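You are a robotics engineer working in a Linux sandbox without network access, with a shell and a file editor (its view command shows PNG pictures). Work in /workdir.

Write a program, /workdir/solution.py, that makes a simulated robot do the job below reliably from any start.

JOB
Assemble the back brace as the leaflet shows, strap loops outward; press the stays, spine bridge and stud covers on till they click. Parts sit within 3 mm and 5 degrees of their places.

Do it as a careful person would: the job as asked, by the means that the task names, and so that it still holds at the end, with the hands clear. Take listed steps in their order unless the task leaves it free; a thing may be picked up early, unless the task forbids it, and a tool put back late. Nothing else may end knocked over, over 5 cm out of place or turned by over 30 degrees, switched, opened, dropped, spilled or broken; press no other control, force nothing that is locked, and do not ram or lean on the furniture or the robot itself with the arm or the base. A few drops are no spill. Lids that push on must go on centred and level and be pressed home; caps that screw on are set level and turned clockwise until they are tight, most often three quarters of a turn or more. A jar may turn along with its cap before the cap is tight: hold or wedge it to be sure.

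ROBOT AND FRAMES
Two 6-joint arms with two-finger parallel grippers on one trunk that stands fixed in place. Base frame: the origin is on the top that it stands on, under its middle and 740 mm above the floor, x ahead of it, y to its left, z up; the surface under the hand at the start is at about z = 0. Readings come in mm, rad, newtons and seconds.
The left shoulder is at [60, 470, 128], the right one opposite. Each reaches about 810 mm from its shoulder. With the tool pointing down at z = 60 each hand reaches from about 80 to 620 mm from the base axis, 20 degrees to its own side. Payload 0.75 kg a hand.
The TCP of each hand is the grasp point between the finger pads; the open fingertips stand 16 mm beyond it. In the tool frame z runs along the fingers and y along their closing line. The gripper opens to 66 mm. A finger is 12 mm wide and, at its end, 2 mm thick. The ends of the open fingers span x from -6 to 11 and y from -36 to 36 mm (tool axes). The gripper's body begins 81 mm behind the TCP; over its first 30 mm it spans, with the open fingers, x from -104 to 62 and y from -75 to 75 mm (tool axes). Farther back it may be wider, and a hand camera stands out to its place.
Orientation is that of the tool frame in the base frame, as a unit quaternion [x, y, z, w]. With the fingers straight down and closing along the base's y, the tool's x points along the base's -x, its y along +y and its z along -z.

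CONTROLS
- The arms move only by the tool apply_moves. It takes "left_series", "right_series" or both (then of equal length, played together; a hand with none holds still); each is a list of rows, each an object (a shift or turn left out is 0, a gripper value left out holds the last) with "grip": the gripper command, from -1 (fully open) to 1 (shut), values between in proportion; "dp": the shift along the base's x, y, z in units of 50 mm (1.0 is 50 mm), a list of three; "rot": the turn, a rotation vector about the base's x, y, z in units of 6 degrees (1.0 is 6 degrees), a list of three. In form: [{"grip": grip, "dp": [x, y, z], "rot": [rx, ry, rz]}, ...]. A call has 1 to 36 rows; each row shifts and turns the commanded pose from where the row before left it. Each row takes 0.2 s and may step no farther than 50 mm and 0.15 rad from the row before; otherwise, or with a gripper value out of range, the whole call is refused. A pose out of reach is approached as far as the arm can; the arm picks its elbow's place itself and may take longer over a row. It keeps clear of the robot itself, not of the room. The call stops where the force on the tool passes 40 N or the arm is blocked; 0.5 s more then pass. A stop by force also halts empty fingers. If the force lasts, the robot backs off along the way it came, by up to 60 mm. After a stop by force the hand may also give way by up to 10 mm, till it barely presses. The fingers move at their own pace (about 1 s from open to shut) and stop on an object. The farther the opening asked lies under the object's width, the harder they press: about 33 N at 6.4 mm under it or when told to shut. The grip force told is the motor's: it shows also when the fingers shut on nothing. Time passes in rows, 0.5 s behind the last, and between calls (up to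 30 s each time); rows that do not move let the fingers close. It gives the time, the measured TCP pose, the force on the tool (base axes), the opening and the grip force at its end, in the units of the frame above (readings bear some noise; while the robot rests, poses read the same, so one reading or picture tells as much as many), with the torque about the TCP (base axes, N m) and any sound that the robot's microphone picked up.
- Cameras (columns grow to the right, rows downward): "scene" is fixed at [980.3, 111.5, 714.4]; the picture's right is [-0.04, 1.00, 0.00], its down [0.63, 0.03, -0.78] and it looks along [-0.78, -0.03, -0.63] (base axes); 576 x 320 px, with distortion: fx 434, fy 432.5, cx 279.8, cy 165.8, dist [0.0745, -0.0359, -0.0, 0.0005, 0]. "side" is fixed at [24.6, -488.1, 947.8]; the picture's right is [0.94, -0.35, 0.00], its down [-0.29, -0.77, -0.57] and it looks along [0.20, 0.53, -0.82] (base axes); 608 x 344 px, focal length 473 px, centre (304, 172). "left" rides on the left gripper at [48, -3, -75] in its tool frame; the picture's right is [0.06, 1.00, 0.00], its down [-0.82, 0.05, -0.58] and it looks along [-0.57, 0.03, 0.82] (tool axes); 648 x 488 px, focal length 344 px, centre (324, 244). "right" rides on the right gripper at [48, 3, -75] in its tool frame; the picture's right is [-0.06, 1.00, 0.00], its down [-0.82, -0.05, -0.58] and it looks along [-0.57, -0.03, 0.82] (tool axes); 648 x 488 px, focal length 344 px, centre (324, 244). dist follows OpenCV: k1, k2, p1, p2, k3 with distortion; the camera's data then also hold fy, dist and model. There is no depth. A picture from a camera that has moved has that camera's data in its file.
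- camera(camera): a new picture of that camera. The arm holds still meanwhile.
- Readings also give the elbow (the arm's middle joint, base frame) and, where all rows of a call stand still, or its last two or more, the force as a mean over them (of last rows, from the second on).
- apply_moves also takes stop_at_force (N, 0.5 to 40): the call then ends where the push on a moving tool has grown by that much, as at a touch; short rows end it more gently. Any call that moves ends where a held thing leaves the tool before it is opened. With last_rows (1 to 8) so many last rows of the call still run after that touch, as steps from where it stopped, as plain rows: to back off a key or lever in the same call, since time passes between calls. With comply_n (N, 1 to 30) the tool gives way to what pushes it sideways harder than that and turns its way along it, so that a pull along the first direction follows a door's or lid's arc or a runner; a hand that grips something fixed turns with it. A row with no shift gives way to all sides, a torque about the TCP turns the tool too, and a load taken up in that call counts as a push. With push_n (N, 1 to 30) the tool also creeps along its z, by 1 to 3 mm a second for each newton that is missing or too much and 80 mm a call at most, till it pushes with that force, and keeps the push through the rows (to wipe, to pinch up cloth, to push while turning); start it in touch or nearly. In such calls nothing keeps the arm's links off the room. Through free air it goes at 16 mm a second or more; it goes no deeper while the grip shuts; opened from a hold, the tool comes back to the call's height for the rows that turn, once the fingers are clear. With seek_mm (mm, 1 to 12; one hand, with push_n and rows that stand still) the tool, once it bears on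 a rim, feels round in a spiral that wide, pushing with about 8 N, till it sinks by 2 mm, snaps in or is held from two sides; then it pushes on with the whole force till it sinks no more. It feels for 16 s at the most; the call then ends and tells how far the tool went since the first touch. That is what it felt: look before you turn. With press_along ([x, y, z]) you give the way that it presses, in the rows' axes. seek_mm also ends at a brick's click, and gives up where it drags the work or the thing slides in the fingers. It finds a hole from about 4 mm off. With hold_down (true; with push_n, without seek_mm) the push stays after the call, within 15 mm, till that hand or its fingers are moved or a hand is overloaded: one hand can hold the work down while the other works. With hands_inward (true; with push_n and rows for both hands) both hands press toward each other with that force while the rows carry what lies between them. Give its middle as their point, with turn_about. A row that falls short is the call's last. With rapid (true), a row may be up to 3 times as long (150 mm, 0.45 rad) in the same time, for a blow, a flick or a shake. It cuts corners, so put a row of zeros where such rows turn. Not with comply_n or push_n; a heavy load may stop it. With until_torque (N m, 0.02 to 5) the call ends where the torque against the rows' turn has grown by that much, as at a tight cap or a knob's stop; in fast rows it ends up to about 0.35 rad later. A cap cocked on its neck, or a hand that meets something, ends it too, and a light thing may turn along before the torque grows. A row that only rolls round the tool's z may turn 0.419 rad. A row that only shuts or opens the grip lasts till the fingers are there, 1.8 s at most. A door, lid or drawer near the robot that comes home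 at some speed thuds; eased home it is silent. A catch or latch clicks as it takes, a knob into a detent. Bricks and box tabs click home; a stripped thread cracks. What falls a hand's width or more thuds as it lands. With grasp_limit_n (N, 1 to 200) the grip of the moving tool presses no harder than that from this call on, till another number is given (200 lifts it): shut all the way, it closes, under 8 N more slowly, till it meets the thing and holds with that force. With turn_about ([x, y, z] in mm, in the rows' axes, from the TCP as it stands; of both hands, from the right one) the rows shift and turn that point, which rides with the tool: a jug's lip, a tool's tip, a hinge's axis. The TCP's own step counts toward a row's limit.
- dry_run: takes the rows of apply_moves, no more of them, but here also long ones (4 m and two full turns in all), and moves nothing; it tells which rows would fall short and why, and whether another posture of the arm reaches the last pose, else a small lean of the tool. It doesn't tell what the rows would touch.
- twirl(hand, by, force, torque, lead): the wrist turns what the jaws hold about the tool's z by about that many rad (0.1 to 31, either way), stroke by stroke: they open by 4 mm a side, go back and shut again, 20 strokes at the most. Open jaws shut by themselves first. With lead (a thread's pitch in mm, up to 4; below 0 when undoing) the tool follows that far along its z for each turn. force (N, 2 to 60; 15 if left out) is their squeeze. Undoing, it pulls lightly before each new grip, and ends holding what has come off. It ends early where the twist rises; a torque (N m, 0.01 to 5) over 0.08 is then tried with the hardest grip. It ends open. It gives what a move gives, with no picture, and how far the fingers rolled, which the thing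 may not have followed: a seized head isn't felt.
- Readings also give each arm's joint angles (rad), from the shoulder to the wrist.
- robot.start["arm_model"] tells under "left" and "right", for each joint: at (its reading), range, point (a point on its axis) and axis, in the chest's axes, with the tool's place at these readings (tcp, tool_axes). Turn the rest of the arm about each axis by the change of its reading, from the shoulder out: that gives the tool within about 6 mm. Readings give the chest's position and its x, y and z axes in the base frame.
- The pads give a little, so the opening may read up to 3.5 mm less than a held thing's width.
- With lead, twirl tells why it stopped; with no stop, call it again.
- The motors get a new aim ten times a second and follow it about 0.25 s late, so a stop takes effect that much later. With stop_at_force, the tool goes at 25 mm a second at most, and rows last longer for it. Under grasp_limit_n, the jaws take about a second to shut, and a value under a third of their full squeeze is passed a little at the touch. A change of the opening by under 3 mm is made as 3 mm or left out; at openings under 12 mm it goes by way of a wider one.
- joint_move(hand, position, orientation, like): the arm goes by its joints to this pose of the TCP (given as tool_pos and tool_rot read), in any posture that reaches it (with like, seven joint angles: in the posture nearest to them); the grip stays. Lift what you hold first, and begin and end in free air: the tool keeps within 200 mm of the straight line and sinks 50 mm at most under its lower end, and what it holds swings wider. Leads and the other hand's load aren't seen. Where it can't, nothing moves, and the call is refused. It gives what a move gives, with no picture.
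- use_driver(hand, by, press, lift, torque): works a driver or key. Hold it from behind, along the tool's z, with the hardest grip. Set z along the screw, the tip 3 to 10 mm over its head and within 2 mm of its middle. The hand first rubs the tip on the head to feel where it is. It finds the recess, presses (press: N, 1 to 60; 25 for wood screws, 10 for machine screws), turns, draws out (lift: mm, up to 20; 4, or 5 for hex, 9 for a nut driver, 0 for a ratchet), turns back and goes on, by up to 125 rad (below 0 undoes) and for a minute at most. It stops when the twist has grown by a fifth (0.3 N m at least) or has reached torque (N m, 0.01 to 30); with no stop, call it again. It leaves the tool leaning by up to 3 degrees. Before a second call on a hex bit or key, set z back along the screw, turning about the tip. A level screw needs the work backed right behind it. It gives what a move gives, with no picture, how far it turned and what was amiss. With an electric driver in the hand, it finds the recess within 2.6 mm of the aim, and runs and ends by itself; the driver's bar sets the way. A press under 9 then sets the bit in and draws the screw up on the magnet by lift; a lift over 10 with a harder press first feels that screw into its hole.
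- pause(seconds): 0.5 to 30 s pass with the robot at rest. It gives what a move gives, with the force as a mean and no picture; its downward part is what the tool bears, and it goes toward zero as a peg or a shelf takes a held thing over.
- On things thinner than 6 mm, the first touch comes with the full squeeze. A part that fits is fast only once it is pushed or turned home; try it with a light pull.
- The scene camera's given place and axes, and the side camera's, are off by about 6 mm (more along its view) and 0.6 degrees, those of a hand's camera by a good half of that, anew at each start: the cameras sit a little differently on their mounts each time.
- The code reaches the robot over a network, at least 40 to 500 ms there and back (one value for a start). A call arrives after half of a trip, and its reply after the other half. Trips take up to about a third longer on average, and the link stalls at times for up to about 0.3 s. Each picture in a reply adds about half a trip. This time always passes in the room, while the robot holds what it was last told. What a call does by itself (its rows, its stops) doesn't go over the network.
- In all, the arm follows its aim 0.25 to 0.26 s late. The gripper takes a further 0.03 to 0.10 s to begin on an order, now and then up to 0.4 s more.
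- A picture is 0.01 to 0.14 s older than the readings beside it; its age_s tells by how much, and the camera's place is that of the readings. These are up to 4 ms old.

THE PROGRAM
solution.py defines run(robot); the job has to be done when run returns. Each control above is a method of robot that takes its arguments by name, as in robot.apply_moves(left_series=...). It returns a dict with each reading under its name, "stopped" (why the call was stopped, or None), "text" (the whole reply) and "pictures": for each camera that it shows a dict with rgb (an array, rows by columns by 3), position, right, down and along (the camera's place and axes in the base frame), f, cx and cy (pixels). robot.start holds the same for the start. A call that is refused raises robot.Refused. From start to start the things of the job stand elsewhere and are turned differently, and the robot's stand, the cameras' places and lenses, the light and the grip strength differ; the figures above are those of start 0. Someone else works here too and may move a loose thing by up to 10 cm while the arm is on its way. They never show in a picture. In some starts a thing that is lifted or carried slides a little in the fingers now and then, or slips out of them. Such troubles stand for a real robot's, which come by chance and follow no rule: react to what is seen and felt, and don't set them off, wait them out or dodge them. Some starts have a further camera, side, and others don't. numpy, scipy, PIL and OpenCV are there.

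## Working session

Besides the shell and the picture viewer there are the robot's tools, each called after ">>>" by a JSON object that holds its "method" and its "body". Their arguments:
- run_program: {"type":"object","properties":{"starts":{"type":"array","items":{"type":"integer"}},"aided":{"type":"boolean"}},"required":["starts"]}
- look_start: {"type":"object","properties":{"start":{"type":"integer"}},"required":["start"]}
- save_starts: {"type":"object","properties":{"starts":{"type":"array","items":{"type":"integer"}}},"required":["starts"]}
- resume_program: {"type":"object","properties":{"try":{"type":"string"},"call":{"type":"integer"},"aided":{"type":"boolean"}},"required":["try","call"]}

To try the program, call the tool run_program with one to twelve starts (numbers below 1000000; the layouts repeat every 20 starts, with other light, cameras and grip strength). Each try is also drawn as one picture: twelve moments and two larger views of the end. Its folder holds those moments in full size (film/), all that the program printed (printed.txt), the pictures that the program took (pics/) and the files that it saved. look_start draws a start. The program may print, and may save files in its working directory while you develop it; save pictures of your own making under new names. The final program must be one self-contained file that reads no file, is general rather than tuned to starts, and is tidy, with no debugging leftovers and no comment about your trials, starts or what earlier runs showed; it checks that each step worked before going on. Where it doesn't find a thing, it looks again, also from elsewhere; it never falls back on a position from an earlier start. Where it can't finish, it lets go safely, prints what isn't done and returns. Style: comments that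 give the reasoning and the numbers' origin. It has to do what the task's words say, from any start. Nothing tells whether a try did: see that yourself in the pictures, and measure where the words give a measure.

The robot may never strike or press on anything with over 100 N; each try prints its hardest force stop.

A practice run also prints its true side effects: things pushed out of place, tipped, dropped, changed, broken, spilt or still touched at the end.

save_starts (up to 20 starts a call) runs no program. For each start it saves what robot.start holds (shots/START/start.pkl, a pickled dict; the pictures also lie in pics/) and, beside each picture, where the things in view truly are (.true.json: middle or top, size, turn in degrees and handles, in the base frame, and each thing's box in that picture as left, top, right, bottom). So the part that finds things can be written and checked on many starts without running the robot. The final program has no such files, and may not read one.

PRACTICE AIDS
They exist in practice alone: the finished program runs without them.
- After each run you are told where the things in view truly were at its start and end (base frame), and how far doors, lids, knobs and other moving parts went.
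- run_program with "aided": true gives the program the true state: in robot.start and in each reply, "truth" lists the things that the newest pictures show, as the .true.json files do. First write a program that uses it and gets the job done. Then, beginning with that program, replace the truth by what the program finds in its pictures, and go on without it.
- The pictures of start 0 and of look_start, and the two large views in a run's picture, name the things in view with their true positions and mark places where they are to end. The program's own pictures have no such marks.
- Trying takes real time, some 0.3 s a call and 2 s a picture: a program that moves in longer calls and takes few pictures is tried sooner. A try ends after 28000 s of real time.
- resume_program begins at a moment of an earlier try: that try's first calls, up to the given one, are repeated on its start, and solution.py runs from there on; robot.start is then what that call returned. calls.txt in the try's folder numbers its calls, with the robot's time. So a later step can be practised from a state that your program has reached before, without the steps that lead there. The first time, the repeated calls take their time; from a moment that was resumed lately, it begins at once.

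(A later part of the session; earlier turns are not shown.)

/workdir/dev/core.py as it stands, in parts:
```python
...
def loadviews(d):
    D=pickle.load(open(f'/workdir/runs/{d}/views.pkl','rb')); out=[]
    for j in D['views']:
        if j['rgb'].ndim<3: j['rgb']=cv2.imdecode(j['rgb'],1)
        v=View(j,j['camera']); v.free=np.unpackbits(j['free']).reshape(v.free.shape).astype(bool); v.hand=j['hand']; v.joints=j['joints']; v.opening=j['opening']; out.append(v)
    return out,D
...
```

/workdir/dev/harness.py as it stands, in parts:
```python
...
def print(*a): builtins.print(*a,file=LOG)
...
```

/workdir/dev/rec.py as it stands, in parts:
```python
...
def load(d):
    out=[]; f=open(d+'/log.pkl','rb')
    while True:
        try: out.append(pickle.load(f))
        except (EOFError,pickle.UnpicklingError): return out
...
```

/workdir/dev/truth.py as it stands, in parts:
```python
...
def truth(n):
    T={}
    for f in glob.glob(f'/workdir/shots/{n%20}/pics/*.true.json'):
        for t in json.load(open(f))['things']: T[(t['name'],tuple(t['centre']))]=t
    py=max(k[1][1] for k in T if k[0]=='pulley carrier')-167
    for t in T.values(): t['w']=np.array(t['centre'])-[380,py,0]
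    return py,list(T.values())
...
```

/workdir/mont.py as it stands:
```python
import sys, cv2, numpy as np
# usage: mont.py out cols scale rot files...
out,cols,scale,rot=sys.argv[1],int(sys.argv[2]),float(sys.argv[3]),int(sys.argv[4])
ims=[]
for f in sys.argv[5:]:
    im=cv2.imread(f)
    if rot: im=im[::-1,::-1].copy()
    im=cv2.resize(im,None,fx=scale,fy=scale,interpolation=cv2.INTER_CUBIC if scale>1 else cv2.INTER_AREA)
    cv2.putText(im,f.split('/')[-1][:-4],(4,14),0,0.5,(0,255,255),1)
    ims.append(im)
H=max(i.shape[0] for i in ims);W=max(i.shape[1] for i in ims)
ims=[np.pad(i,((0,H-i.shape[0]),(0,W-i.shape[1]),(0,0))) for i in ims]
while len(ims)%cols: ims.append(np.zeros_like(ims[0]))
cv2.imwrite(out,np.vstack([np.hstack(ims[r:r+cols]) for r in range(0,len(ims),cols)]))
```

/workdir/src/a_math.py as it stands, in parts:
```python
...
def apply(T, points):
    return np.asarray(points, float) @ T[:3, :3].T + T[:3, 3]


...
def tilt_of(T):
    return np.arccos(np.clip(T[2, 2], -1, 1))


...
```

```bash
cd /workdir; cat runs/023_start3/log.txt | cut -c1-260; echo; cat runs/023_start1/log.txt | cut -c1-260 | head -50
```

```text
   stock 19 of 19 [('ulley', -239, -284, 0, 0), ('ulley', -271, -181, 0, 0), ('ulley', -238, -70, 0, 0), ('ulley', -260, 15, 0, 0), ('cover', -142, 289, 9, 0), ('cover', -239, 258, 0, 0), ('ulley', -200, -238, 5, 33), ('cover', -86, 256, 9, 0), ('cover', 77, -
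0 long stay [ 24. 365.  17.] ('left', (22, 2.5, 0, 0), 3.3, True)
   lying #24 147 1.0 1.0 [ 1.  -0.2 -0.9  0.1  0.2  0. ] z 16.2
   down @64 z 17.9 F [2. 0. 2.] w 26.0 [0.  0.  0.7]   
   shut @65 z 17.5 F [-1.  1.  2.] w 12.9    
   held #25 119 0.67 0.43 [ 0.  -0.   0.6  0.1  0.3 -0.4] z 45.6
   panel #25 177 0.96 0.83 [ 0.2  0.2  0.1 -0.  -0.   0. ] z 0.1
   lowered 0.4 @81 z 14.4 F [ 2. -0.  9.] w 12.8    [[-0.3,0.0,-6.4],[0.2,-0.4,-4.4],[-0.4,-0.4,-2.9],[-0.4,0.0,-1.3],[-0.5,0.1,-0.9],[-1.1,0.4,-0.4]]
   seated #26 148 1.0 1.0 [ 0.7 -0.7  0.2  0.1  0.2  0.1] z 13.2
   touch (0, 9.0, 90, 0) 1.1 @99 z 22.1 F [ 0.  1. 13.] w 21.5    [[-0.3,0.3,-3.6],[-0.1,-0.0,-1.5],[-0.2,0.0,-1.2],[-0.5,0.0,-1.2],[-0.7,0.1,-1.1]]
   pushed 29 @102 z 21.0 F [-2.  1. 21.] w 21.5 [-0.4 -0.1 -0. ]  snap 
1 long stay [ 24. 277.  17.] ('left', (-22, 2.5, 0, 0), 3.3, True)
   lying #27 189 1.0 1.0 [ 1.3 -0.1 -0.8 -0.   0.1  0. ] z 16.2
   down @112 z 18.8 F [1. 0. 2.] w 26.0 [-1.2  0.6 -0. ]   
   shut @113 z 17.7 F [ 4. -1.  3.] w 12.8    
   held #28 164 0.71 0.56 [ 0.8 -0.1  0.3  0.1  0.2  0.2] z 44.9
   panel #28 188 0.98 0.95 [ 0.1 -0.4 -0.1  0.  -0.   0.1] z -0.1
   lowered 0.5 @128 z 14.4 F [-0. -1.  5.] w 12.8    [[-0.1,-0.5,-6.1],[-0.7,-0.0,-4.3],[-1.3,0.3,-3.8],[-1.0,-0.3,-1.0],[-1.1,-0.2,-0.5]]
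   seated #29 187 1.0 1.0 [ 1.1 -0.4 -0.7 -0.  -0.  -0.1] z 12.3
   touch (0, 9.0, 90, 0) 1.2 @147 z 22.2 F [ 0. -1. 14.] w 21.8    [[0.3,-0.1,-4.0],[-0.2,0.2,-2.1],[-0.1,0.1,-1.3],[-0.3,0.2,-1.2],[-0.5,0.2,-1.2],[-0.6,0.3,-1.2]]
   pushed 24 @149 z 21.2 F [ 0.  0. 16.] w 21.8 [-0.3  0.1 -0.2]  snap 
2 short stay [ 25. 321.  16.] ('left', (0, 2.5, 0, 0), 3.1, True)
   lying #30 150 0.97 0.91 [ 0.5  0.2 -0.   0.2  0.3 -0.1] z 16.4
   down @159 z 18.4 F [ 1. -0.  2.] w 26.0 [ 0.2 -0.   0.5]   
   shut @160 z 17.4 F [-1.  1.  4.] w 12.8    
   SLID #31 127 0.79 0.62 [ 6.7 -0.3 -1.8  0.1  2.8 -0.1] z 42.3
   panel #31 165 0.93 0.69 [-0.2 -0.4  0.  -0.  -0.  -0.1] z 0.0
   lowered 0.5 @177 z 15.9 F [-1.  2. 11.] w 12.8    [[0.0,0.2,-7.0],[0.1,0.3,-6.0],[-0.2,0.3,-5.1],[-0.3,0.4,-3.9],[-0.4,0.5,-2.5],[-0.4,0.7,-0.7],[-0.4,0.7,-0.5]]
   seated #32 151 0.94 0.82 [ 0.9 -0.5  1.1  0.   1.1  0. ] z 14.1
   touch (0, 9.0, 0, 0) 2.4 @195 z 23.4 F [ 1.  2. 15.] w 0.0    [[-0.5,-0.3,-3.5],[-0.7,-0.3,-2.4],[-0.7,-0.3,-2.4],[-0.8,-0.2,-2.4],[-0.8,-0.2,-2.4]]
   pushed 39 @202 z 23.3 F [ 2. -3. 39.] w 0.0 [-1.  -0.5 -2.3]   
Step 3: the short stay did not click.
   stock 17 of 17 [('ulley', -239, -284, 0, 0), ('ulley', -271, -180, 0, 0), ('ulley', -238, -69, 0, 0), ('ulley', -260, 15, 0, 0), ('ridge', -155, 0, 17, 0), ('cover', -239, 258, 0, 0), ('cover', -142, 289, 9, 0), ('ulley', -200, -238, 5, 32), ('cover', -230,
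2 short stay [-21.  16.  14.] ('left', (0, 2.5, 0, -10), 4.7, True)
   lying #43 86 0.9 0.01 [-0.  -0.8  0.   0.   0.   0.2] z 14.2
Step 3: the short stay is no longer where it was.
   stock 17 of 17 [('ulley', -239, -284, 0, 0), ('ulley', -238, -69, 0, 0), ('ulley', -260, 15, 0, 0), ('ridge', -155, 0, 16, 0), ('ulley', -271, -181, 0, 0), ('ulley', -200, -238, 5, 33), ('cover', -142, 289, 9, 0), ('cover', -239, 258, 0, 0), ('cover', -230,
2 short stay [ 25. 233.  17.] ('left', (0, 2.5, 0, -10), 4.0, True)
   lying #54 164 0.99 0.96 [ 0.3 -0.1  0.2  0.2  0.3 -0.1] z 16.8
   down @264 z 19.1 F [-1.  0.  1.] w 25.8 [ 1.  -0.5  1. ]   
   shut @265 z 19.0 F [ 0. -0.  2.] w 12.8    
   SLID #55 128 0.88 0.37 [ 2.  -0.4 -2.3  0.2  6.5 -0.2] z 41.8
   panel #55 198 0.9 0.62 [ 0.3 -0.3  0.1  0.  -0.   0. ] z 0.1
   lowered 7.5 @279 z 24.6 F [ 2. -1. 14.] w 12.8    [[-1.5,-0.3,-7.9],[-1.6,-0.2,-7.8],[-1.8,-0.0,-7.8],[-1.9,0.1,-7.5]]
   SLID #56 129 0.79 0.64 [ 4.5  0.   0.2 -0.1  6.3 -0.3] z 42.9
   panel #56 178 0.93 0.65 [-0.1 -0.   0.1 -0.  -0.  -0. ] z 0.1
   lowered 8.7 @291 z 24.6 F [ 1. -1. 16.] w 12.8    [[-1.4,0.1,-8.7],[-1.5,0.2,-8.7],[-1.7,0.4,-8.7],[-2.0,0.6,-8.7]]
   SLID #57 132 0.77 0.59 [ 7.5  0.1 -1.1 -0.   5.8  0.3] z 43.0
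   panel #57 182 0.92 0.6 [-0.   0.1 -0.2 -0.  -0.   0. ] z -0.2
   travel 80 False @293 z 47.3 F [-0.  0. -3.] w 12.8    
Step 3: the short stay would not go on and was put back.
   stock 17 of 17 [('ulley', -260, 15, -1, 0), ('cover', -142, 289, 9, 0), ('ridge', -155, 0, 16, 0), ('ulley', -200, -238, 5, 33), ('ulley', -239, -284, 0, 0), ('cover', -86, 256, 9, 0), ('ulley', -238, -70, 0, 0), ('ulley', -271, -180, 0, 0), ('cover', -230,
2 short stay [ 26. 234.  17.] ('left', (-30, 2.5, 0, 18), 6.4, True)
   lying #68 148 1.0 1.0 [ 0.9 -0.2 -0.4  0.1  0.  -0. ] z 16.1
   down @340 z 20.2 F [1. 1. 2.] w 25.8 [-0.3 -1.1 -0. ]   [[0.2,-0.2,-2.1],[-0.4,-0.1,0.4]]
   shut @341 z 19.7 F [1. 1. 7.] w 12.9    
   travel 80 False @341 z 19.7 F [1. 1. 7.] w 12.9    
   held #69 114 0.8 0.63 [-1.1 -0.4  0.8 -0.  -0.3 -0.4] z 44.9
   panel #69 197 0.9 0.55 [-0.  -0.2 -0.2  0.  -0.  -0. ] z -0.2
   lowered 8.6 @354 z 24.4 F [-1.  3. 13.] w 12.8    [[-0.6,-1.0,-8.7],[-0.7,-0.6,-8.8],[-0.8,-0.7,-8.6]]
   held #70 121 0.88 0.8 [ 0.1  0.2  1.2  0.1 -2.   0.4] z 41.7
   panel #70 188 0.9 0.54 [ 0.4  0.1  0.  -0.  -0.   0. ] z 0.0
   lowered 8.5 @366 z 24.5 F [ 1.  1. 12.] w 12.8    [[-1.3,-0.4,-8.5],[-1.3,-0.4,-8.5],[-1.3,-0.2,-8.4],[-1.3,-0.2,-8.5]]
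   held #71 125 0.85 0.68 [ 0.3  0.   1.6  0.  -2.9  0.1] z 43.3
   panel #71 185 0.9 0.57 [ 0.1 -0.  -0.  -0.  -0.  -0. ] z -0.0
   lowered 9.2 @377 z 24.5 F [-3.  4. 11.] w 12.8    [[-0.8,-0.6,-9.5],[-1.1,-0.3,-9.5],[-1.4,-0.0,-9.2]]
   held #72 128 0.88 0.75 [-0.  -0.1  1.   0.  -1.8 -0.1] z 44.3
   panel #72 184 0.86 0.55 [-0.2  0.1  0.2 -0.  -0.  -0. ] z 0.2
   lowered 8.5 @389 z 24.3 F [ 1. -1. 14.] w 12.8    [[-0.7,-0.0,-8.7],[-0.7,-0.0,-8.6],[-0.8,0.1,-8.6],[-0.9,0.3,-8.5]]
   held #73 135 0.87 0.76 [ 0.3  0.   1.5  0.  -3.   0.1] z 43.7
   panel #73 186 0.85 0.58 [ 0.1 -0.1  0.  -0.  -0.  -0. ] z 0.0
   lowered 8.6 @400 z 24.1 F [-2.  1. 14.] w 12.8    [[-0.9,-0.8,-8.8],[-1.0,-0.7,-8.6],[-1.2,-0.6,-8.6]]
   held #74 138 0.9 0.8 [ 0.3 -0.   1.4 -0.  -2.4 -0. ] z 44.1
   panel #74 167 0.89 0.58 [ 0.   0.2  0.1  0.  -0.  -0. ] z 0.1
   lowered 8.8 @411 z 24.2 F [ 0.  3. 16.] w 12.8    [[-0.5,-0.5,-8.8],[-0.6,-0.5,-8.8],[-0.8,-0.4,-8.8]]
   held #75 142 0.92 0.78 [ 0.3  0.   1.3 -0.  -2.5  0. ] z 44.7
   panel #75 175 0.87 0.59 [ 0.2 -0.3  0.2 -0.  -0.   0. ] z 0.2
   lowered 8.6 @422 z 24.0 F [ 1. -1. 14.] w 12.8    [[-0.5,-0.7,-8.8],[-0.8,-0.5,-8.8],[-1.0,-0.3,-8.6]]
   travel 80 False @423 z 46.3 F [ 0.  1. -3.] w 12.8    
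Step 3: the short stay would not go on and was put back.
   stock 17 of 17 [(' stay', -2, 47, 16, 3), ('ulley', -239, -284, 0, 0), ('cover', -142, 289, 9, 0), ('ulley', -260, 16, 0, 0), ('ridge', -155, 0, 17, 0), ('ulley', -238, -69, 0, 0), ('ulley', -271, -180, 0, 0), ('ulley', -200, -238, 5, 31), ('cover', -239, 2
2 short stay [ 28. 233.  16.] ('left', (-15, 2.5, 0, 10), 7.9, True)
   lying #86 148 1.0 1.0 [ 0.4 -0.1  0.   0.2  0.1 -0.1] z 16.2
   down @472 z 18.7 F [ 1. -0.  2.] w 25.8 [ 0.6 -0.   0.8]   [[-0.7,-0.1,-2.7],[-1.0,-0.1,-2.4],[-2.2,-0.1,-0.7],[-2.4,-0.1,-0.0]]
   shut @473 z 18.1 F [0. 1. 4.] w 12.8    
   held #87 135 0.64 0.0 [ 1.4 -0.3  1.3  0.2  2.   0.1] z 45.9
   panel #87 184 0.91 0.55 [-0.1  0.1 -0.1 -0.  -0.   0. ] z -0.1
   lowered 12.1 @486 z 24.9 F [-3.  3. 20.] w 12.8    [[-1.6,0.3,-12.1],[-1.7,0.3,-12.1],[-1.7,0.3,-12.1]]
   SLID #88 120 0.85 0.0 [ 2.9  0.1 -3.5 -0.3  4.7 -0. ] z 38.3
   panel #88 182 0.91 0.53 [ 0.3 -0.1  0.  -0.  -0.   0. ] z 0.0
   lowered 11.5 @497 z 25.8 F [-1. -2. 16.] w 12.8    [[-1.4,1.1,-11.3],[-1.5,1.2,-11.4],[-1.5,1.2,-11.5]]
   held #89 120 0.78 0.0 [-0.7 -0.  -1.3  0.1  3.6  0. ] z 42.0
   panel #89 196 0.89 0.52 [ 0.3 -0.2  0.1 -0.  -0.  -0. ] z 0.1
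   lowered 11.6 @508 z 26.1 F [-1. -2. 16.] w 12.8    [[-1.3,2.1,-11.4],[-1.4,2.0,-11.4],[-1.3,2.0,-11.6]]
   SLID #90 120 0.82 0.22 [-3.1 -0.  -1.7  0.2  1.1  0.1] z 41.2
   panel #90 213 0.93 0.63 [-0.4  0.  -0.3 -0.  -0.   0. ] z -0.3
   lowered 9.7 @519 z 25.9 F [-2.  0. 12.] w 12.8    [[-0.7,1.7,-10.0],[-0.8,1.7,-10.0],[-0.9,1.7,-9.7]]
   held #91 117 0.82 0.22 [-0.1 -0.  -0.2 -0.   0.4 -0. ] z 42.8
   panel #91 217 0.93 0.59 [ 0.1  0.3 -0.1 -0.  -0.  -0. ] z -0.1
   lowered 9.6 @530 z 25.9 F [-1.  0. 13.] w 12.8    [[-0.7,0.6,-9.6],[-1.0,0.6,-9.6],[-1.2,0.8,-9.6]]
   SLID #92 123 0.91 0.54 [-0.2 -0.1 -2.1 -0.1 -2.   0.2] z 41.6
   panel #92 223 0.91 0.62 [ 0.1 -0.2 -0.1 -0.  -0.   0. ] z -0.1
   lowered 7.0 @542 z 25.9 F [-1. -1. 12.] w 12.8    [[-0.3,0.2,-7.1],[-0.7,1.3,-7.1],[-0.8,1.4,-7.0],[-0.9,1.4,-7.0]]
   held #93 123 0.79 0.41 [ 0.3  0.   0.2 -0.   0.2 -0. ] z 44.0
   panel #93 218 0.92 0.65 [-0.1  0.  -0.2 -0.  -0.  -0. ] z -0.2
   lowered 7.2 @554 z 25.8 F [-1. -2. 11.] w 12.8    [[0.2,0.6,-7.6],[-0.4,1.3,-7.2],[-0.9,2.2,-7.1],[-1.2,2.3,-7.2]]
Step 3: the short stay would not go on and was put back.
done 2 cpu 65

   stock 19 of 19 [('ulley', -315, -79, 0, 0), ('cover', -161, 329, 9, 0), ('ulley', -212, -72, 0, 0), ('ulley', -211, -191, 0, 0), ('cover', -330, 201, 0, 0), ('cover', -271, 141, 0, 0), ('ulley', -186, -133, 9, 0), ('cover', -231, 140, 0, 0), ('ulley', -187,
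0 long stay [ 24. 365.  17.] ('left', (-36, 2.5, 0, 18), 6.3, True)
   lying #24 170 0.99 0.98 [ 0.6 -0.3 -1.4  0.2 -0.3 -0.1] z 15.7
   down @64 z 19.2 F [ 0. -1.  2.] w 26.0 [ 0.5 -0.   0.3]   
   shut @65 z 19.3 F [-0. -1.  5.] w 12.7    
   held #25 139 0.68 0.19 [ 0.2 -0.3 -0.1 -0.  -0.3 -0.2] z 44.9
   panel #25 217 0.95 0.91 [-0.   0.2  0.1 -0.   0.  -0.1] z 0.1
   lowered 0.3 @79 z 17.5 F [-1.  1.  2.] w 12.7    [[0.2,0.4,-6.6],[0.4,0.1,-3.5],[0.1,0.2,-1.3],[0.3,0.2,-0.3]]
   seated #26 168 1.0 1.0 [ 1.1 -0.7 -1.5 -0.1 -1.1  0.2] z 11.5
   touch (0, 9.0, 90, 10) 1.2 @99 z 23.0 F [-3. -4.  7.] w 22.6    [[0.2,0.9,-3.5],[0.2,0.7,-1.4],[0.1,0.2,-1.2],[0.0,-0.1,-1.2],[-0.1,-0.2,-1.2]]
   pushed 29 @102 z 21.8 F [ 1.  7. 23.] w 22.6 [ 0.2  0.8 -0. ]  snap 
1 long stay [ 25. 277.  16.] ('left', (0, 2.5, 0, 0), 3.1, False)
   lying #27 171 0.99 0.98 [-0.6  0.1  0.2  0.5 -0.   0.2] z 16.4
   down @114 z 19.8 F [1. 0. 2.] w 26.0 [ 0.2 -0.6 -0.8]   
   shut @115 z 18.9 F [-0.  0.  5.] w 13.0    
   SLID #28 152 0.85 0.66 [ 9.1  0.4 -3.7 -0.5  1.5  0.5] z 22.1
   lowered -1.0 @127 z 5.0 F [1. 1. 2.] w 12.7    [[-0.5,-0.8,-3.0],[-0.5,-0.6,-0.6],[-0.1,-0.3,1.0]]
1 long stay [-258.   12.    0.] ('right', (-22, 2.5, 0, 0), 3.3, True)
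   lying #29 181 0.96 0.02 [-0.   0.  -1.3 -0.1  0.1 -0.4] z -1.3
Step 2: the long stay is no longer where it was.
   stock 18 of 18 [('ulley', -316, -79, 0, 0), ('cover', -161, 329, 9, 0), ('ulley', -211, -191, 0, 0), ('cover', -231, 140, 0, 0), ('ridge', -155, 0, 16, 0), ('ulley', -212, -72, 0, 0), ('cover', -271, 141, 0, 0), ('cover', -330, 201, 0, 0), ('ulley', -186, -
1 long stay [ 0. 12. 19.] None
Step 2: the fingers cannot get at the long stay.
   stock 18 of 18 [('cover', -161, 330, 9, 0), ('ulley', -316, -79, 0, 0), ('ulley', -212, -72, 0, 0), ('ridge', -155, 0, 16, 0), ('ulley', -211, -192, 0, 0), ('cover', -231, 140, 0, 0), ('cover', -271, 141, 0, 0), ('ulley', -187, -294, 9, 0), ('ulley', -186, 
1 long stay [ 0. 12. 19.] ('right', (-22, 2.5, 0, 18), 8.6, True)
   lying #50 146 0.95 0.3 [ -1.1   0.7   6.8 -24.6   1.5   0.3] z 25.7
Step 2: the long stay has got out of reach.
   stock 18 of 18 [('ulley', -316, -79, 0, 0), ('cover', -161, 329, 9, 0), ('ulley', -213, -72, 0, 0), ('ulley', -211, -191, 0, 0), ('ridge', -155, 0, 16, 0), ('cover', -330, 200, 0, 0), ('cover', -271, 141, 0, 0), ('ulley', -187, -294, 9, 0), ('ulley', -186, 
1 long stay [-5. 13. 11.] None
Step 2: the fingers cannot get at the long stay.
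   stock 18 of 18 [('ulley', -316, -79, 0, 0), ('cover', -161, 329, 9, 0), ('ulley', -213, -72, 0, 0), ('cover', -271, 141, 0, 0), ('ulley', -210, -191, 0, 0), ('ridge', -155, 0, 16, 0), ('cover', -330, 200, 0, 0), ('cover', -231, 140, 0, 0), ('ulley', -187, -
1 long stay [-5. 12. 19.] None
Step 2: the fingers cannot get at the long stay.
done 1 cpu 67
```

```bash
cd /workdir/runs; python ../mont.py /tmp/m.png 2 0.8 0 023_start3/fit_030_lying.jpg 023_start3/fit_031_SLID.jpg 023_start3/fit_032_seated.jpg 023_start1/fit_028_SLID.jpg
```

```text
(no output)
```

View /tmp/m.png

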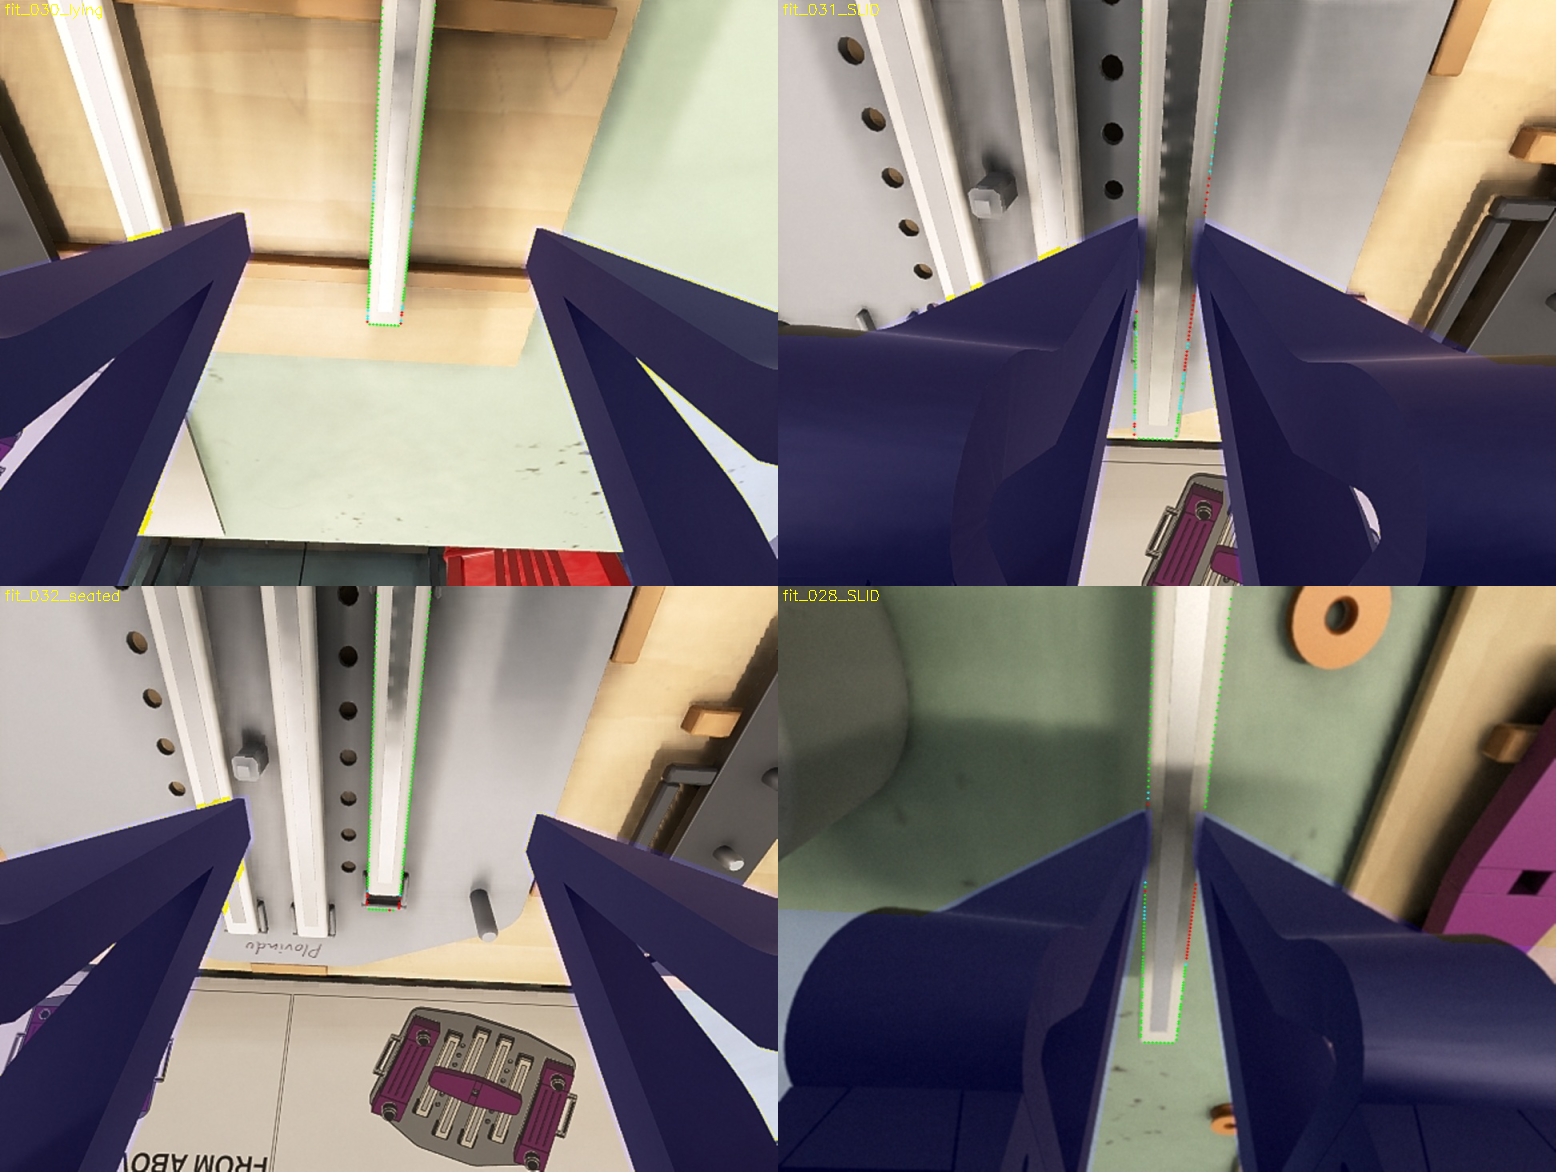

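```bash
cd /workdir; cat > dev/vstruth.py <<'E'
import sys; sys.path.insert(0,'/workdir/dev')
from exp import *
import rec,truth
d=sys.argv[1]; L=rec.load('/workdir/runs/'+d); vs,D=loadviews(d); py,_=truth.truth(int(d.split('start')[1]))
first=int(sys.argv[2]) if len(sys.argv)>2 else 0
for i,j in enumerate(D['views']):
    for what,T,T0 in j.get('fits',[]):
        if what in('panel','carrier') or i<first: continue
        r=L[j['call']-D.get('offset',0)][2]; tr=r.get('truth')
        if tr is None: continue
        things=tr if isinstance(tr,list) else tr['things']
        if i==24 and what=='lying': print(type(tr),things[0])
        c=np.array([t['centre'] for t in things])-[380,py,0]
        k=np.argmin(np.linalg.norm(c-T[:3,3]-Z*4,axis=1)); t=things[k]
        print(i,what,t['name'],'true',c[k],t['yaw'],t['tilt'],'fit',apply(T,Z*4).round(1),round(tilt_of(T)/DEG,1),'prior',apply(T0,Z*4).round(1),round(tilt_of(T0)/DEG,1))
E
python dev/vstruth.py 023_start1; python dev/vstruth.py 023_start3 | head -24
```

```text
<class 'list'> {'name': 'pulley carrier', 'centre': [405.0, -228.0, 24.0], 'size': [52.0, 146.0, 14.0], 'yaw': -90.0, 'tilt': 0, 'foot_top_z': [17.0, 31.0]}
24 lying long stay true [ 25. 365.  21.] -90.0 0 fit [ 25.1 365.1  19.7] 0.3 prior [ 24.5 365.5  21.1] 0.3
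25 held long stay true [-1. 15. 50.] -90.0 0 fit [-0.4 15.2 48.9] 0.3 prior [-0.6 15.5 49. ] 0.1
26 seated long stay true [-1. 15. 18.] -90.0 0 fit [ 1.  15.5 15.5] 1.1 prior [-0.  16.2 17. ] 0.0
27 lying long stay true [ 25. 277.  21.] -90.0 0 fit [ 24.9 277.2  20.4] 0.2 prior [ 25.5 277.1  20.2] 0.5
28 SLID long stay true [-258.   12.   30.] 180.0 1 fit [-257.6    2.6   26.1] 1.6 prior [-258.    11.8   29.8] 0.3
29 lying long stay true [-258.   22.    4.] 180.0 0 fit [-258.    12.     2.7] 0.1 prior [-258.   12.    4.] 0.0
50 lying long stay true [-1. 15. 17.] -90.0 0 fit [-0.8 14.5 29.4] 24.7 prior [ 0.3 12.1 23. ] 0.0
<class 'list'> {'name': 'pulley carrier', 'centre': [320.0, -52.0, 22.0], 'size': [52.0, 146.0, 14.0], 'yaw': -90.0, 'tilt': 5, 'foot_top_z': [9.0, 35.0]}
24 lying long stay true [ 25. 365.  21.] -90.0 0 fit [ 25.4 365.   20.2] 0.3 prior [ 24.4 365.2  21.1] 0.1
25 held long stay true [ 0. 16. 50.] -91.0 1 fit [ 0.7 16.2 49.6] 0.3 prior [ 0.7 16.2 49. ] 0.2
26 seated long stay true [ 0. 15. 18.] -90.0 0 fit [ 0.9 15.4 17.2] 0.2 prior [ 0.2 16.2 17. ] 0.0
27 lying long stay true [ 25. 277.  21.] -90.0 0 fit [ 25.8 277.   20.2] 0.2 prior [ 24.4 277.1  21. ] 0.0
28 held long stay true [  0. -18.  50.] -90.0 0 fit [  1.5 -17.2  48.9] 0.5 prior [  0.7 -17.2  48.5] 0.3
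29 seated long stay true [  0. -17.  18.] -90.0 0 fit [  1.5 -16.7  16.3] 0.0 prior [  0.4 -16.2  17. ] 0.0
30 lying short stay true [ 25. 321.  21.] -90.0 0 fit [ 25.2 321.2  20.4] 0.2 prior [ 24.6 321.1  20.5] 0.2
31 SLID short stay true [ 0. 48. 49.] -90.0 0 fit [ 7.2 47.6 46.3] 2.7 prior [ 0.3 47.9 48.1] 0.1
32 seated short stay true [-7. 47. 20.] -90.0 2 fit [ 1.1 46.9 18.1] 1.1 prior [ 0.1 47.4 17. ] 0.0
43 lying long stay true [ 0. 15. 17.] -90.0 0 fit [-20.9  15.4  18.2] 0.3 prior [-20.9  16.1  18.2] 0.3
54 lying short stay true [ 25. 233.  21.] -90.0 0 fit [ 25.  233.   20.8] 0.1 prior [ 24.6 233.1  20.6] 0.3
55 SLID short stay true [ 0. 48. 48.] -90.0 0 fit [ 2.9 47.7 45.7] 6.4 prior [ 0.4 48.1 48. ] 0.2
56 SLID short stay true [-2. 47. 50.] -90.0 3 fit [ 5.9 47.3 46.9] 6.2 prior [ 0.9 47.3 46.7] 0.0
57 SLID short stay true [-8. 46. 51.] -90.0 3 fit [ 7.9 45.9 47. ] 6.0 prior [ 0.  45.7 48.2] 0.2
68 lying short stay true [ 27. 233.  21.] -90.0 0 fit [ 27.1 233.4  20.1] 0.1 prior [ 26.2 233.6  20.5] 0.2
69 held short stay true [ 1. 50. 49.] 89.0 0 fit [ 1.9 49.9 48.9] 0.3 prior [ 0.8 49.6 48.1] 0.0
70 held short stay true [ 0. 48. 46.] 90.0 3 fit [ 0.6 47.8 45.7] 2.5 prior [ 0.6 48.  44.5] 0.6
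71 held short stay true [ 1. 48. 48.] 90.0 3 fit [ 1.2 48.3 47.2] 3.4 prior [ 1.3 48.3 45.6] 0.5
72 held short stay true [-1. 47. 48.] 90.0 2 fit [-0.3 47.3 48.2] 2.1 prior [-0.4 47.3 47.2] 0.4
73 held short stay true [ 2. 47. 48.] 90.0 3 fit [ 2.3 46.8 47.6] 3.3 prior [ 2.4 46.9 46.1] 0.3
74 held short stay true [ 0. 46. 48.] 90.0 3 fit [ 0.8 46.  48.1] 2.7 prior [ 0.9 46.  46.7] 0.4
75 held short stay true [ 0. 47. 49.] 90.0 3 fit [ 0.5 47.6 48.6] 2.7 prior [ 0.6 47.6 47.4] 0.2
86 lying short stay true [ 28. 233.  21.] -90.0 0 fit [ 28.6 232.8  20.2] 0.1 prior [ 28.2 232.9  20.2] 0.2
```

```bash
cd /workdir; python dev/vstruth.py 023_start10 | grep -v lying | cut -c1-170; python dev/vstruth.py 023_start5 | grep -v lying| cut -c1-170
```

```text
<class 'list'> {'name': 'pulley carrier', 'centre': [405.0, -128.0, 24.0], 'size': [52.0, 146.0, 14.0], 'yaw': -90.0, 'tilt': 0, 'foot_top_z': [17.0, 31.0]}
25 held long stay true [ 0. 15. 50.] -90.0 0 fit [ 0.7 14.9 49.7] 0.2 prior [ 0.2 15.  49.2] 0.3
26 seated long stay true [ 0. 15. 18.] -90.0 0 fit [ 1.6 15.3 16.6] 0.1 prior [-0.1 15.8 17. ] 0.0
28 held long stay true [  2. -16.  46.] -90.0 4 fit [  2.2 -15.8  45.4] 4.0 prior [  2.7 -15.7  47.6] 0.1
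29 seated long stay true [  0. -17.  18.] -90.0 0 fit [  1.9 -16.4  15.9] 0.6 prior [  0.  -16.6  17. ] 0.0
41 SLID short stay true [ 1. 49. 46.] -90.0 0 fit [ 1.6 49.2 43.3] 3.9 prior [ 1.7 49.3 44.4] 0.2
42 seated short stay true [ 0. 49. 18.] -90.0 0 fit [ 1.1 49.  16.9] 0.2 prior [-0.3 48.7 17. ] 0.0
44 held short stay true [ -2. -47.  48.] -90.0 0 fit [ -1.9 -46.8  47.4] 0.4 prior [ -1.2 -46.5  47.2] 0.5
45 seated short stay true [  0. -47.  18.] -90.0 0 fit [ -0.1 -47.2  18. ] 0.4 prior [ -0.5 -47.   17. ] 0.0
47 held long stay true [ 0. 17. 17.] -90.0 0 fit [ 0.8  5.  59.7] 0.3 prior [ 0.9  5.2 60.1] 0.3
48 seated long stay true [  0. -15.  17.] -90.0 0 fit [ 0.2  0.8 27.1] 0.4 prior [-0.5  0.7 25. ] 0.0
50 held pulley carrier true [ 2. 99. 72.] 90.0 3 fit [ 1.2 91.5 68.3] 3.3 prior [ 0.7 91.2 71.1] 0.8
51 seated pulley carrier true [ 0. 98. 20.] 90.0 0 fit [-0.7 90.6 17.5] 0.7 prior [-0.3 90.7 17. ] 0.0
53 held pulley carrier true [ -1. -99.  68.] -89.0 0 fit [ -0.9 -90.6  65. ] 0.3 prior [ -1.7 -90.7  65.2] 0.0
54 seated pulley carrier true [  1. -97.  20.] -90.0 0 fit [  0.1 -88.6  17.6] 0.5 prior [ -0.6 -89.5  17. ] 0.0
56 held lace pulley true [31. 94. 51.] -74.0 1 fit [29.7 95.2 54. ] 1.0 prior [31.1 94.6 54.8] 0.8
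57 seated lace pulley true [33. 90. 22.] -75.0 0 fit [32.1 90.8 22.9] 0.2 prior [30.6 90.8 22. ] 0.0
59 held lace pulley true [ 2. 92. 59.] 98.0 1 fit [ 1.6 92.  58.8] 0.7 prior [ 2.2 91.8 58.3] 0.6
60 seated lace pulley true [ 2. 91. 22.] 99.0 0 fit [ 1.4 91.2 22.6] 0.3 prior [ 1.2 90.3 22. ] 0.0
62 held lace pulley true [-31.  87.  57.] 26.0 0 fit [-31.2  87.2  56.1] 0.7 prior [-30.2  87.   55.9] 0.5
63 seated lace pulley true [-30.  92.  22.] 27.0 0 fit [-30.6  91.6  22.3] 0.2 prior [-30.1  91.2  22. ] 0.0
65 held lace pulley true [ 34. -92.  60.] -11.0 7 fit [ 34.3 -91.6  59.6] 0.3 prior [ 33.8 -91.7  58.8] 0.1
66 seated lace pulley true [ 32. -89.  22.] -9.0 0 fit [ 31.9 -89.   23. ] 0.2 prior [ 31.6 -89.3  22. ] 0.0
68 held lace pulley true [  2. -92.  59.] -176.0 0 fit [  1.5 -92.3  59.4] 0.3 prior [  1.4 -92.1  59. ] 0.4
69 seated lace pulley true [  2. -89.  22.] -176.0 0 fit [  1.  -88.9  23.1] 0.6 prior [  0.9 -88.8  22. ] 0.0
81 held lace pulley true [-25. -93.  55.] 42.0 1 fit [-25.3 -93.   55.3] 0.5 prior [-25.8 -93.1  54.8] 0.5
82 seated lace pulley true [-30. -89.  22.] 42.0 0 fit [-30.4 -89.3  22.6] 0.1 prior [-30.1 -88.5  22. ] 0.0
84 held pulley cover true [-257.  -62.   32.] -180.0 0 fit [-256.8  -61.6   29. ] 0.4 prior [-257.   -62.6   29.9] 0.4
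86 held pulley cover true [ 1. 92. 70.] -90.0 0 fit [ 0.6 91.9 67. ] 0.6 prior [ 0.2 92.1 67.3] 0.8
87 seated lace pulley true [ 1. 91. 22.] 99.0 0 fit [-0.6 91.1 22.6] 0.2 prior [ 0.6 91.  22. ] 0.0
89 held pulley cover true [ -1. -90.  73.] -89.0 1 fit [ -1.7 -89.6  69.7] 0.5 prior [ -2.  -89.3  70.5] 0.3
90 seated lace pulley true [  1. -90.  22.] -176.0 0 fit [ -0.  -89.1  22.6] 0.4 prior [  0.7 -89.1  22. ] 0.0
92 held lace pulley true [32. 91. 22.] -75.0 0 fit [61.5 92.5 68.6] 0.3 prior [61.6 92.5 68.7] 0.2
93 seated lace pulley true [32. 91. 22.] -75.0 0 fit [60.8 90.6 36.9] 0.1 prior [60.8 90.4 36. ] 0.0
95 held stud cover true [-59.  90.  70.] 104.0 0 fit [-59.5  90.5  67.8] 0.4 prior [-59.5  90.5  67.8] 0.2
96 seated stud cover true [-59.  91.  39.] 104.0 0 fit [-58.7  91.2  37. ] 0.0 prior [-59.1  90.9  36. ] 0.0
98 held lace pulley true [ 32. -90.  22.] -9.0 0 fit [ 56.6 -92.2  65.5] 0.9 prior [ 56.5 -91.7  66.2] 0.2
99 seated lace pulley true [ 32. -90.  22.] -9.0 0 fit [ 60.5 -90.2  37. ] 0.5 prior [ 59.8 -90.1  36. ] 0.0
131 held stud cover true [-63. -90.  66.] 33.0 0 fit [-63.8 -88.8  65.5] 0.7 prior [-63.3 -89.5  66.6] 0.6
132 held stud cover true [-63. -89.  64.] 33.0 2 fit [-63.7 -88.2  62.7] 1.8 prior [-63.8 -88.   63.3] 0.7
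133 seated stud cover true [-62. -90.  39.] 32.0 0 fit [-62.1 -89.7  37.1] 0.3 prior [-62.  -89.7  36. ] 0.0
<class 'list'> {'name': 'pulley carrier', 'centre': [326.0, -71.0, 23.0], 'size': [52.0, 146.0, 14.0], 'yaw': -97.0, 'tilt': 5, 'foot_top_z': [9.0, 36.0]}
25 held long stay true [-2. 14. 48.] -90.0 0 fit [-1.8 14.3 48.1] 0.2 prior [-1.9 14.7 48. ] 0.1
26 seated long stay true [ 0. 16. 18.] -90.0 0 fit [ 0.8 15.5 17.5] 0.2 prior [-0.2 15.9 17. ] 0.0
28 held long stay true [ -1. -18.  50.] -90.0 1 fit [ -0.9 -17.6  50.1] 0.2 prior [ -1.2 -17.4  49.9] 0.4
29 seated long stay true [  0. -16.  18.] -90.0 0 fit [  1.2 -16.2  17. ] 0.1 prior [  0.2 -16.2  17. ] 0.0
31 held short stay true [-1. 47. 48.] -90.0 0 fit [-1.2 46.8 48.3] 0.2 prior [-1.4 47.1 48.2] 0.2
32 seated short stay true [ 0. 47. 17.] -90.0 0 fit [ 1.4 47.3 16.2] 0.4 prior [ 0.3 47.6 17. ] 0.0
```

```bash
cd /workdir; cat runs/023_start5/log.txt | cut -c1-230 | sed -n 1,60p; python - <<'E'
import sys; sys.path.insert(0,'/workdir/dev')
import rec
L=rec.load('runs/023_start5')
for i,(n,k,r) in enumerate(L):
    if r.get('heard'): print(i,n,r['heard'],r['left_force'],r['right_force'])
E
```

```text
   stock 19 of 19 [('ulley', -226, -280, 0, 0), ('ulley', -303, 17, 0, 0), ('cover', -173, 331, 9, 0), ('ulley', -288, -61, 0, 0), ('cover', -124, 301, 9, 0), ('ulley', -179, -199, 9, 0), ('cover', -27, -325, 8, 0), ('cover', -204
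0 long stay [ 24. 365.  17.] ('left', (22, 2.5, 0, 0), 3.3, True)
   lying #24 145 0.99 0.97 [ 0.9 -0.3 -0.5  0.1  0.1  0.1] z 16.5
   down @64 z 19.1 F [-0.  0.  2.] w 26.0 [-0.1  0.  -0.2]   
   shut @65 z 18.6 F [ 1. -0.  4.] w 12.8    
   held #25 117 0.72 0.34 [ 0.1 -0.3  0.1  0.1 -0.1  0. ] z 44.1
   panel #25 161 1.0 1.0 [-0.2 -0.1  0.1  0.  -0.   0. ] z 0.1
   lowered 0.4 @81 z 15.7 F [ 0. -1. 11.] w 12.8    [[0.4,0.2,-5.4],[0.2,0.4,-4.3],[-0.2,0.5,-2.5],[-0.3,0.5,-1.3],[-0.6,0.6,-0.8],[-0.8,0.6,-0.4]]
   seated #26 143 1.0 1.0 [ 1.  -0.4  0.5  0.   0.2 -0.1] z 13.5
   touch (0, 9.0, 90, 0) 1.3 @99 z 22.3 F [ 2. -1. 12.] w 21.7    [[0.1,0.1,-3.6],[-0.1,0.4,-2.3],[0.1,0.0,-1.5],[-0.1,0.1,-1.4],[-0.2,0.2,-1.3]]
   pushed 29 @102 z 20.9 F [ 4. -2. 21.] w 21.5 [ 0.1 -0.1  0.1]  snap 
1 long stay [ 24. 278.  17.] ('left', (22, 2.5, 0, 0), 3.3, True)
   lying #27 145 1.0 1.0 [ 1.  -0.7 -0.6  0.2  0.2  0. ] z 16.6
   down @112 z 19.0 F [ 0. -0.  3.] w 26.0 [ 0.3  0.5 -0. ]   
   shut @113 z 18.9 F [-1. -0.  4.] w 12.8    
   held #28 119 0.78 0.61 [ 0.3 -0.2  0.3  0.1  0.2 -0.2] z 46.1
   panel #28 181 0.98 0.95 [ 0.3 -0.2 -0.1  0.1 -0.  -0. ] z -0.1
   lowered 0.8 @129 z 16.1 F [-1.  0. 11.] w 12.8    [[0.6,-0.9,-4.9],[0.3,-0.4,-4.2],[0.3,0.1,-1.2],[-0.1,0.5,-1.1],[-0.6,0.7,-1.0],[-0.8,0.8,-0.8]]
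   seated #29 143 1.0 1.0 [ 1.   0.1  0.  -0.   0.1 -0.1] z 13.0
   touch (0, 9.0, 90, 0) 1.4 @147 z 22.4 F [ 0. -2. 12.] w 21.5    [[-0.8,0.7,-4.2],[-0.5,-0.0,-1.8],[-0.7,0.3,-1.5],[-0.8,0.6,-1.4],[-0.8,0.6,-1.4]]
   pushed 24 @149 z 21.3 F [-1. -0. 13.] w 21.5 [-0.1  0.5 -0.3]  snap 
2 short stay [ 24. 321.  17.] ('left', (0, 2.5, 0, 0), 3.1, True)
   lying #30 145 0.99 0.97 [ 0.9 -0.4 -0.5  0.1  0.1 -0.1] z 16.5
   down @159 z 18.7 F [ 0. -0.  1.] w 26.0 [ 0.2 -0.2  0.3]   
   shut @160 z 18.2 F [-0. -0.  4.] w 12.8    
   held #31 121 0.74 0.39 [ 0.2 -0.3  0.1  0.1  0.1  0.2] z 44.3
   panel #31 161 0.94 0.73 [ 0.1 -0.1 -0.   0.   0.  -0. ] z -0.0
   lowered 0.1 @177 z 14.7 F [-2.  2. 11.] w 12.8   snap [[0.6,0.9,-8.1],[0.4,1.0,-5.2],[0.6,0.3,-2.9],[0.2,0.7,-1.7],[-0.1,0.7,-1.4],[-0.3,0.8,-1.0],[-0.0,0.4,-0.1]]
   seated #32 146 1.0 1.0 [ 1.  -0.3 -0.8  0.1  0.4 -0.1] z 12.2
   touch (0, 9.0, 90, 0) 0.2 @196 z 21.2 F [-2.  3. 12.] w 22.2    [[-0.1,0.3,-4.3],[0.3,-0.1,-2.4],[0.4,-0.0,-0.6],[0.4,-0.1,-0.3],[0.3,-0.0,-0.3],[0.2,-0.0,-0.2]]
   pushed 39 @203 z 20.8 F [ 2. -2. 34.] w 22.2 [ 0.4 -0.2  0.2]   
Step 3: the short stay did not click.
   stock 17 of 17 [(' stay', 0, 47, 13, 3), ('ridge', -155, 0, 16, 0), ('cover', -124, 301, 9, 0), ('cover', -173, 331, 9, 0), ('ulley', -226, -280, 0, 0), ('ulley', -288, -61, 0, 0), ('cover', -204, 198, 0, 0), ('cover', -27, -32
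   touch (0, 9.0, 0, 0) 0.4 @244 z 21.4 F [-1.  0. 12.] w 0.0    [[0.6,1.1,-4.8],[-0.2,1.8,-3.8],[0.1,1.4,-1.7],[0.4,1.3,-0.4],[0.3,1.4,-0.4],[0.3,1.5,-0.4]]
   pushed 39 @251 z 21.0 F [ 0. -3. 34.] w 0.0 [0.3 1.1 0. ]   
Step 3: the short stay did not click.
   stock 17 of 17 [(' stay', 1, 47, 12, 3), ('cover', -124, 301, 9, 0), ('ridge', -155, 0, 16, 0), ('cover', -173, 331, 9, 0), ('ulley', -226, -280, 0, 0), ('ulley', -288, -62, 0, 0), ('cover', -204, 198, 0, 0), ('ulley', -302, 17
   touch (0, 9.0, 0, 0) 1.1 @293 z 21.0 F [-1.  1. 13.] w 0.0    [[-0.2,1.3,-4.7],[0.0,1.2,-2.1],[0.0,0.9,-1.2],[0.1,1.0,-1.2],[-0.0,1.1,-1.1],[-0.1,1.1,-1.1]]
   pushed 39 @300 z 20.6 F [-1. -3. 34.] w 0.0 [-0.   0.7 -0.7]   
Step 3: the short stay did not click.
   stock 17 of 17 [(' stay', 1, 48, 13, 1), ('ulley', -226, -280, 0, 0), ('ulley', -302, 17, 0, 0), ('ridge', -155, 0, 16, 0), ('cover', -173, 331, 9, 0), ('ulley', -288, -61, 0, 0), ('cover', -124, 301, 9, 0), ('ulley', -179, -19
   touch (0, 9.0, 0, 0) 0.6 @342 z 21.1 F [-1.  1. 14.] w 0.0    [[-1.0,0.5,-5.3],[-0.4,-0.0,-2.8],[-0.4,0.1,-1.8],[-0.3,0.1,-0.6],[-0.4,0.2,-0.6],[-0.5,0.2,-0.6]]
   pushed 39 @349 z 20.7 F [ 3. -4. 39.] w 0.0 [-0.6  0.1 -0.1]   
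Step 3: the short stay did not click.
   stock 17 of 17 [(' stay', 1, 48, 12, 3), ('ulley', -303, 17, 0, 0), ('ridge', -155, 0, 17, 0), ('ulley', -289, -62, 0, 0), ('cover', -124, 301, 9, 0), ('ulley', -226, -280, 0, 0), ('cover', -173, 331, 9, 0), ('cover', -27, -325
   touch (0, 9.0, 0, 0) 0.7 @391 z 20.9 F [-2.  2. 16.] w 0.0    [[-0.1,0.3,-4.4],[-0.1,0.1,-2.1],[-0.0,0.2,-0.8],[-0.1,0.2,-0.7],[-0.2,0.3,-0.7],[-0.2,0.4,-0.7]]
   pushed 39 @398 z 20.6 F [ 1. -4. 37.] w 0.0 [-0.1  0.1 -0.3]   
Step 3: the short stay did not click.
done 2 cpu 62
102 apply_moves snap [3.6, -2.5, 20.7] [-0.2, -0.1, 0.0]
149 apply_moves snap [-0.6, -0.3, 13.4] [0.2, 0.9, 0.4]
177 apply_moves snap [-1.8, 1.9, 11.0] [0.5, 0.9, -0.3]
```

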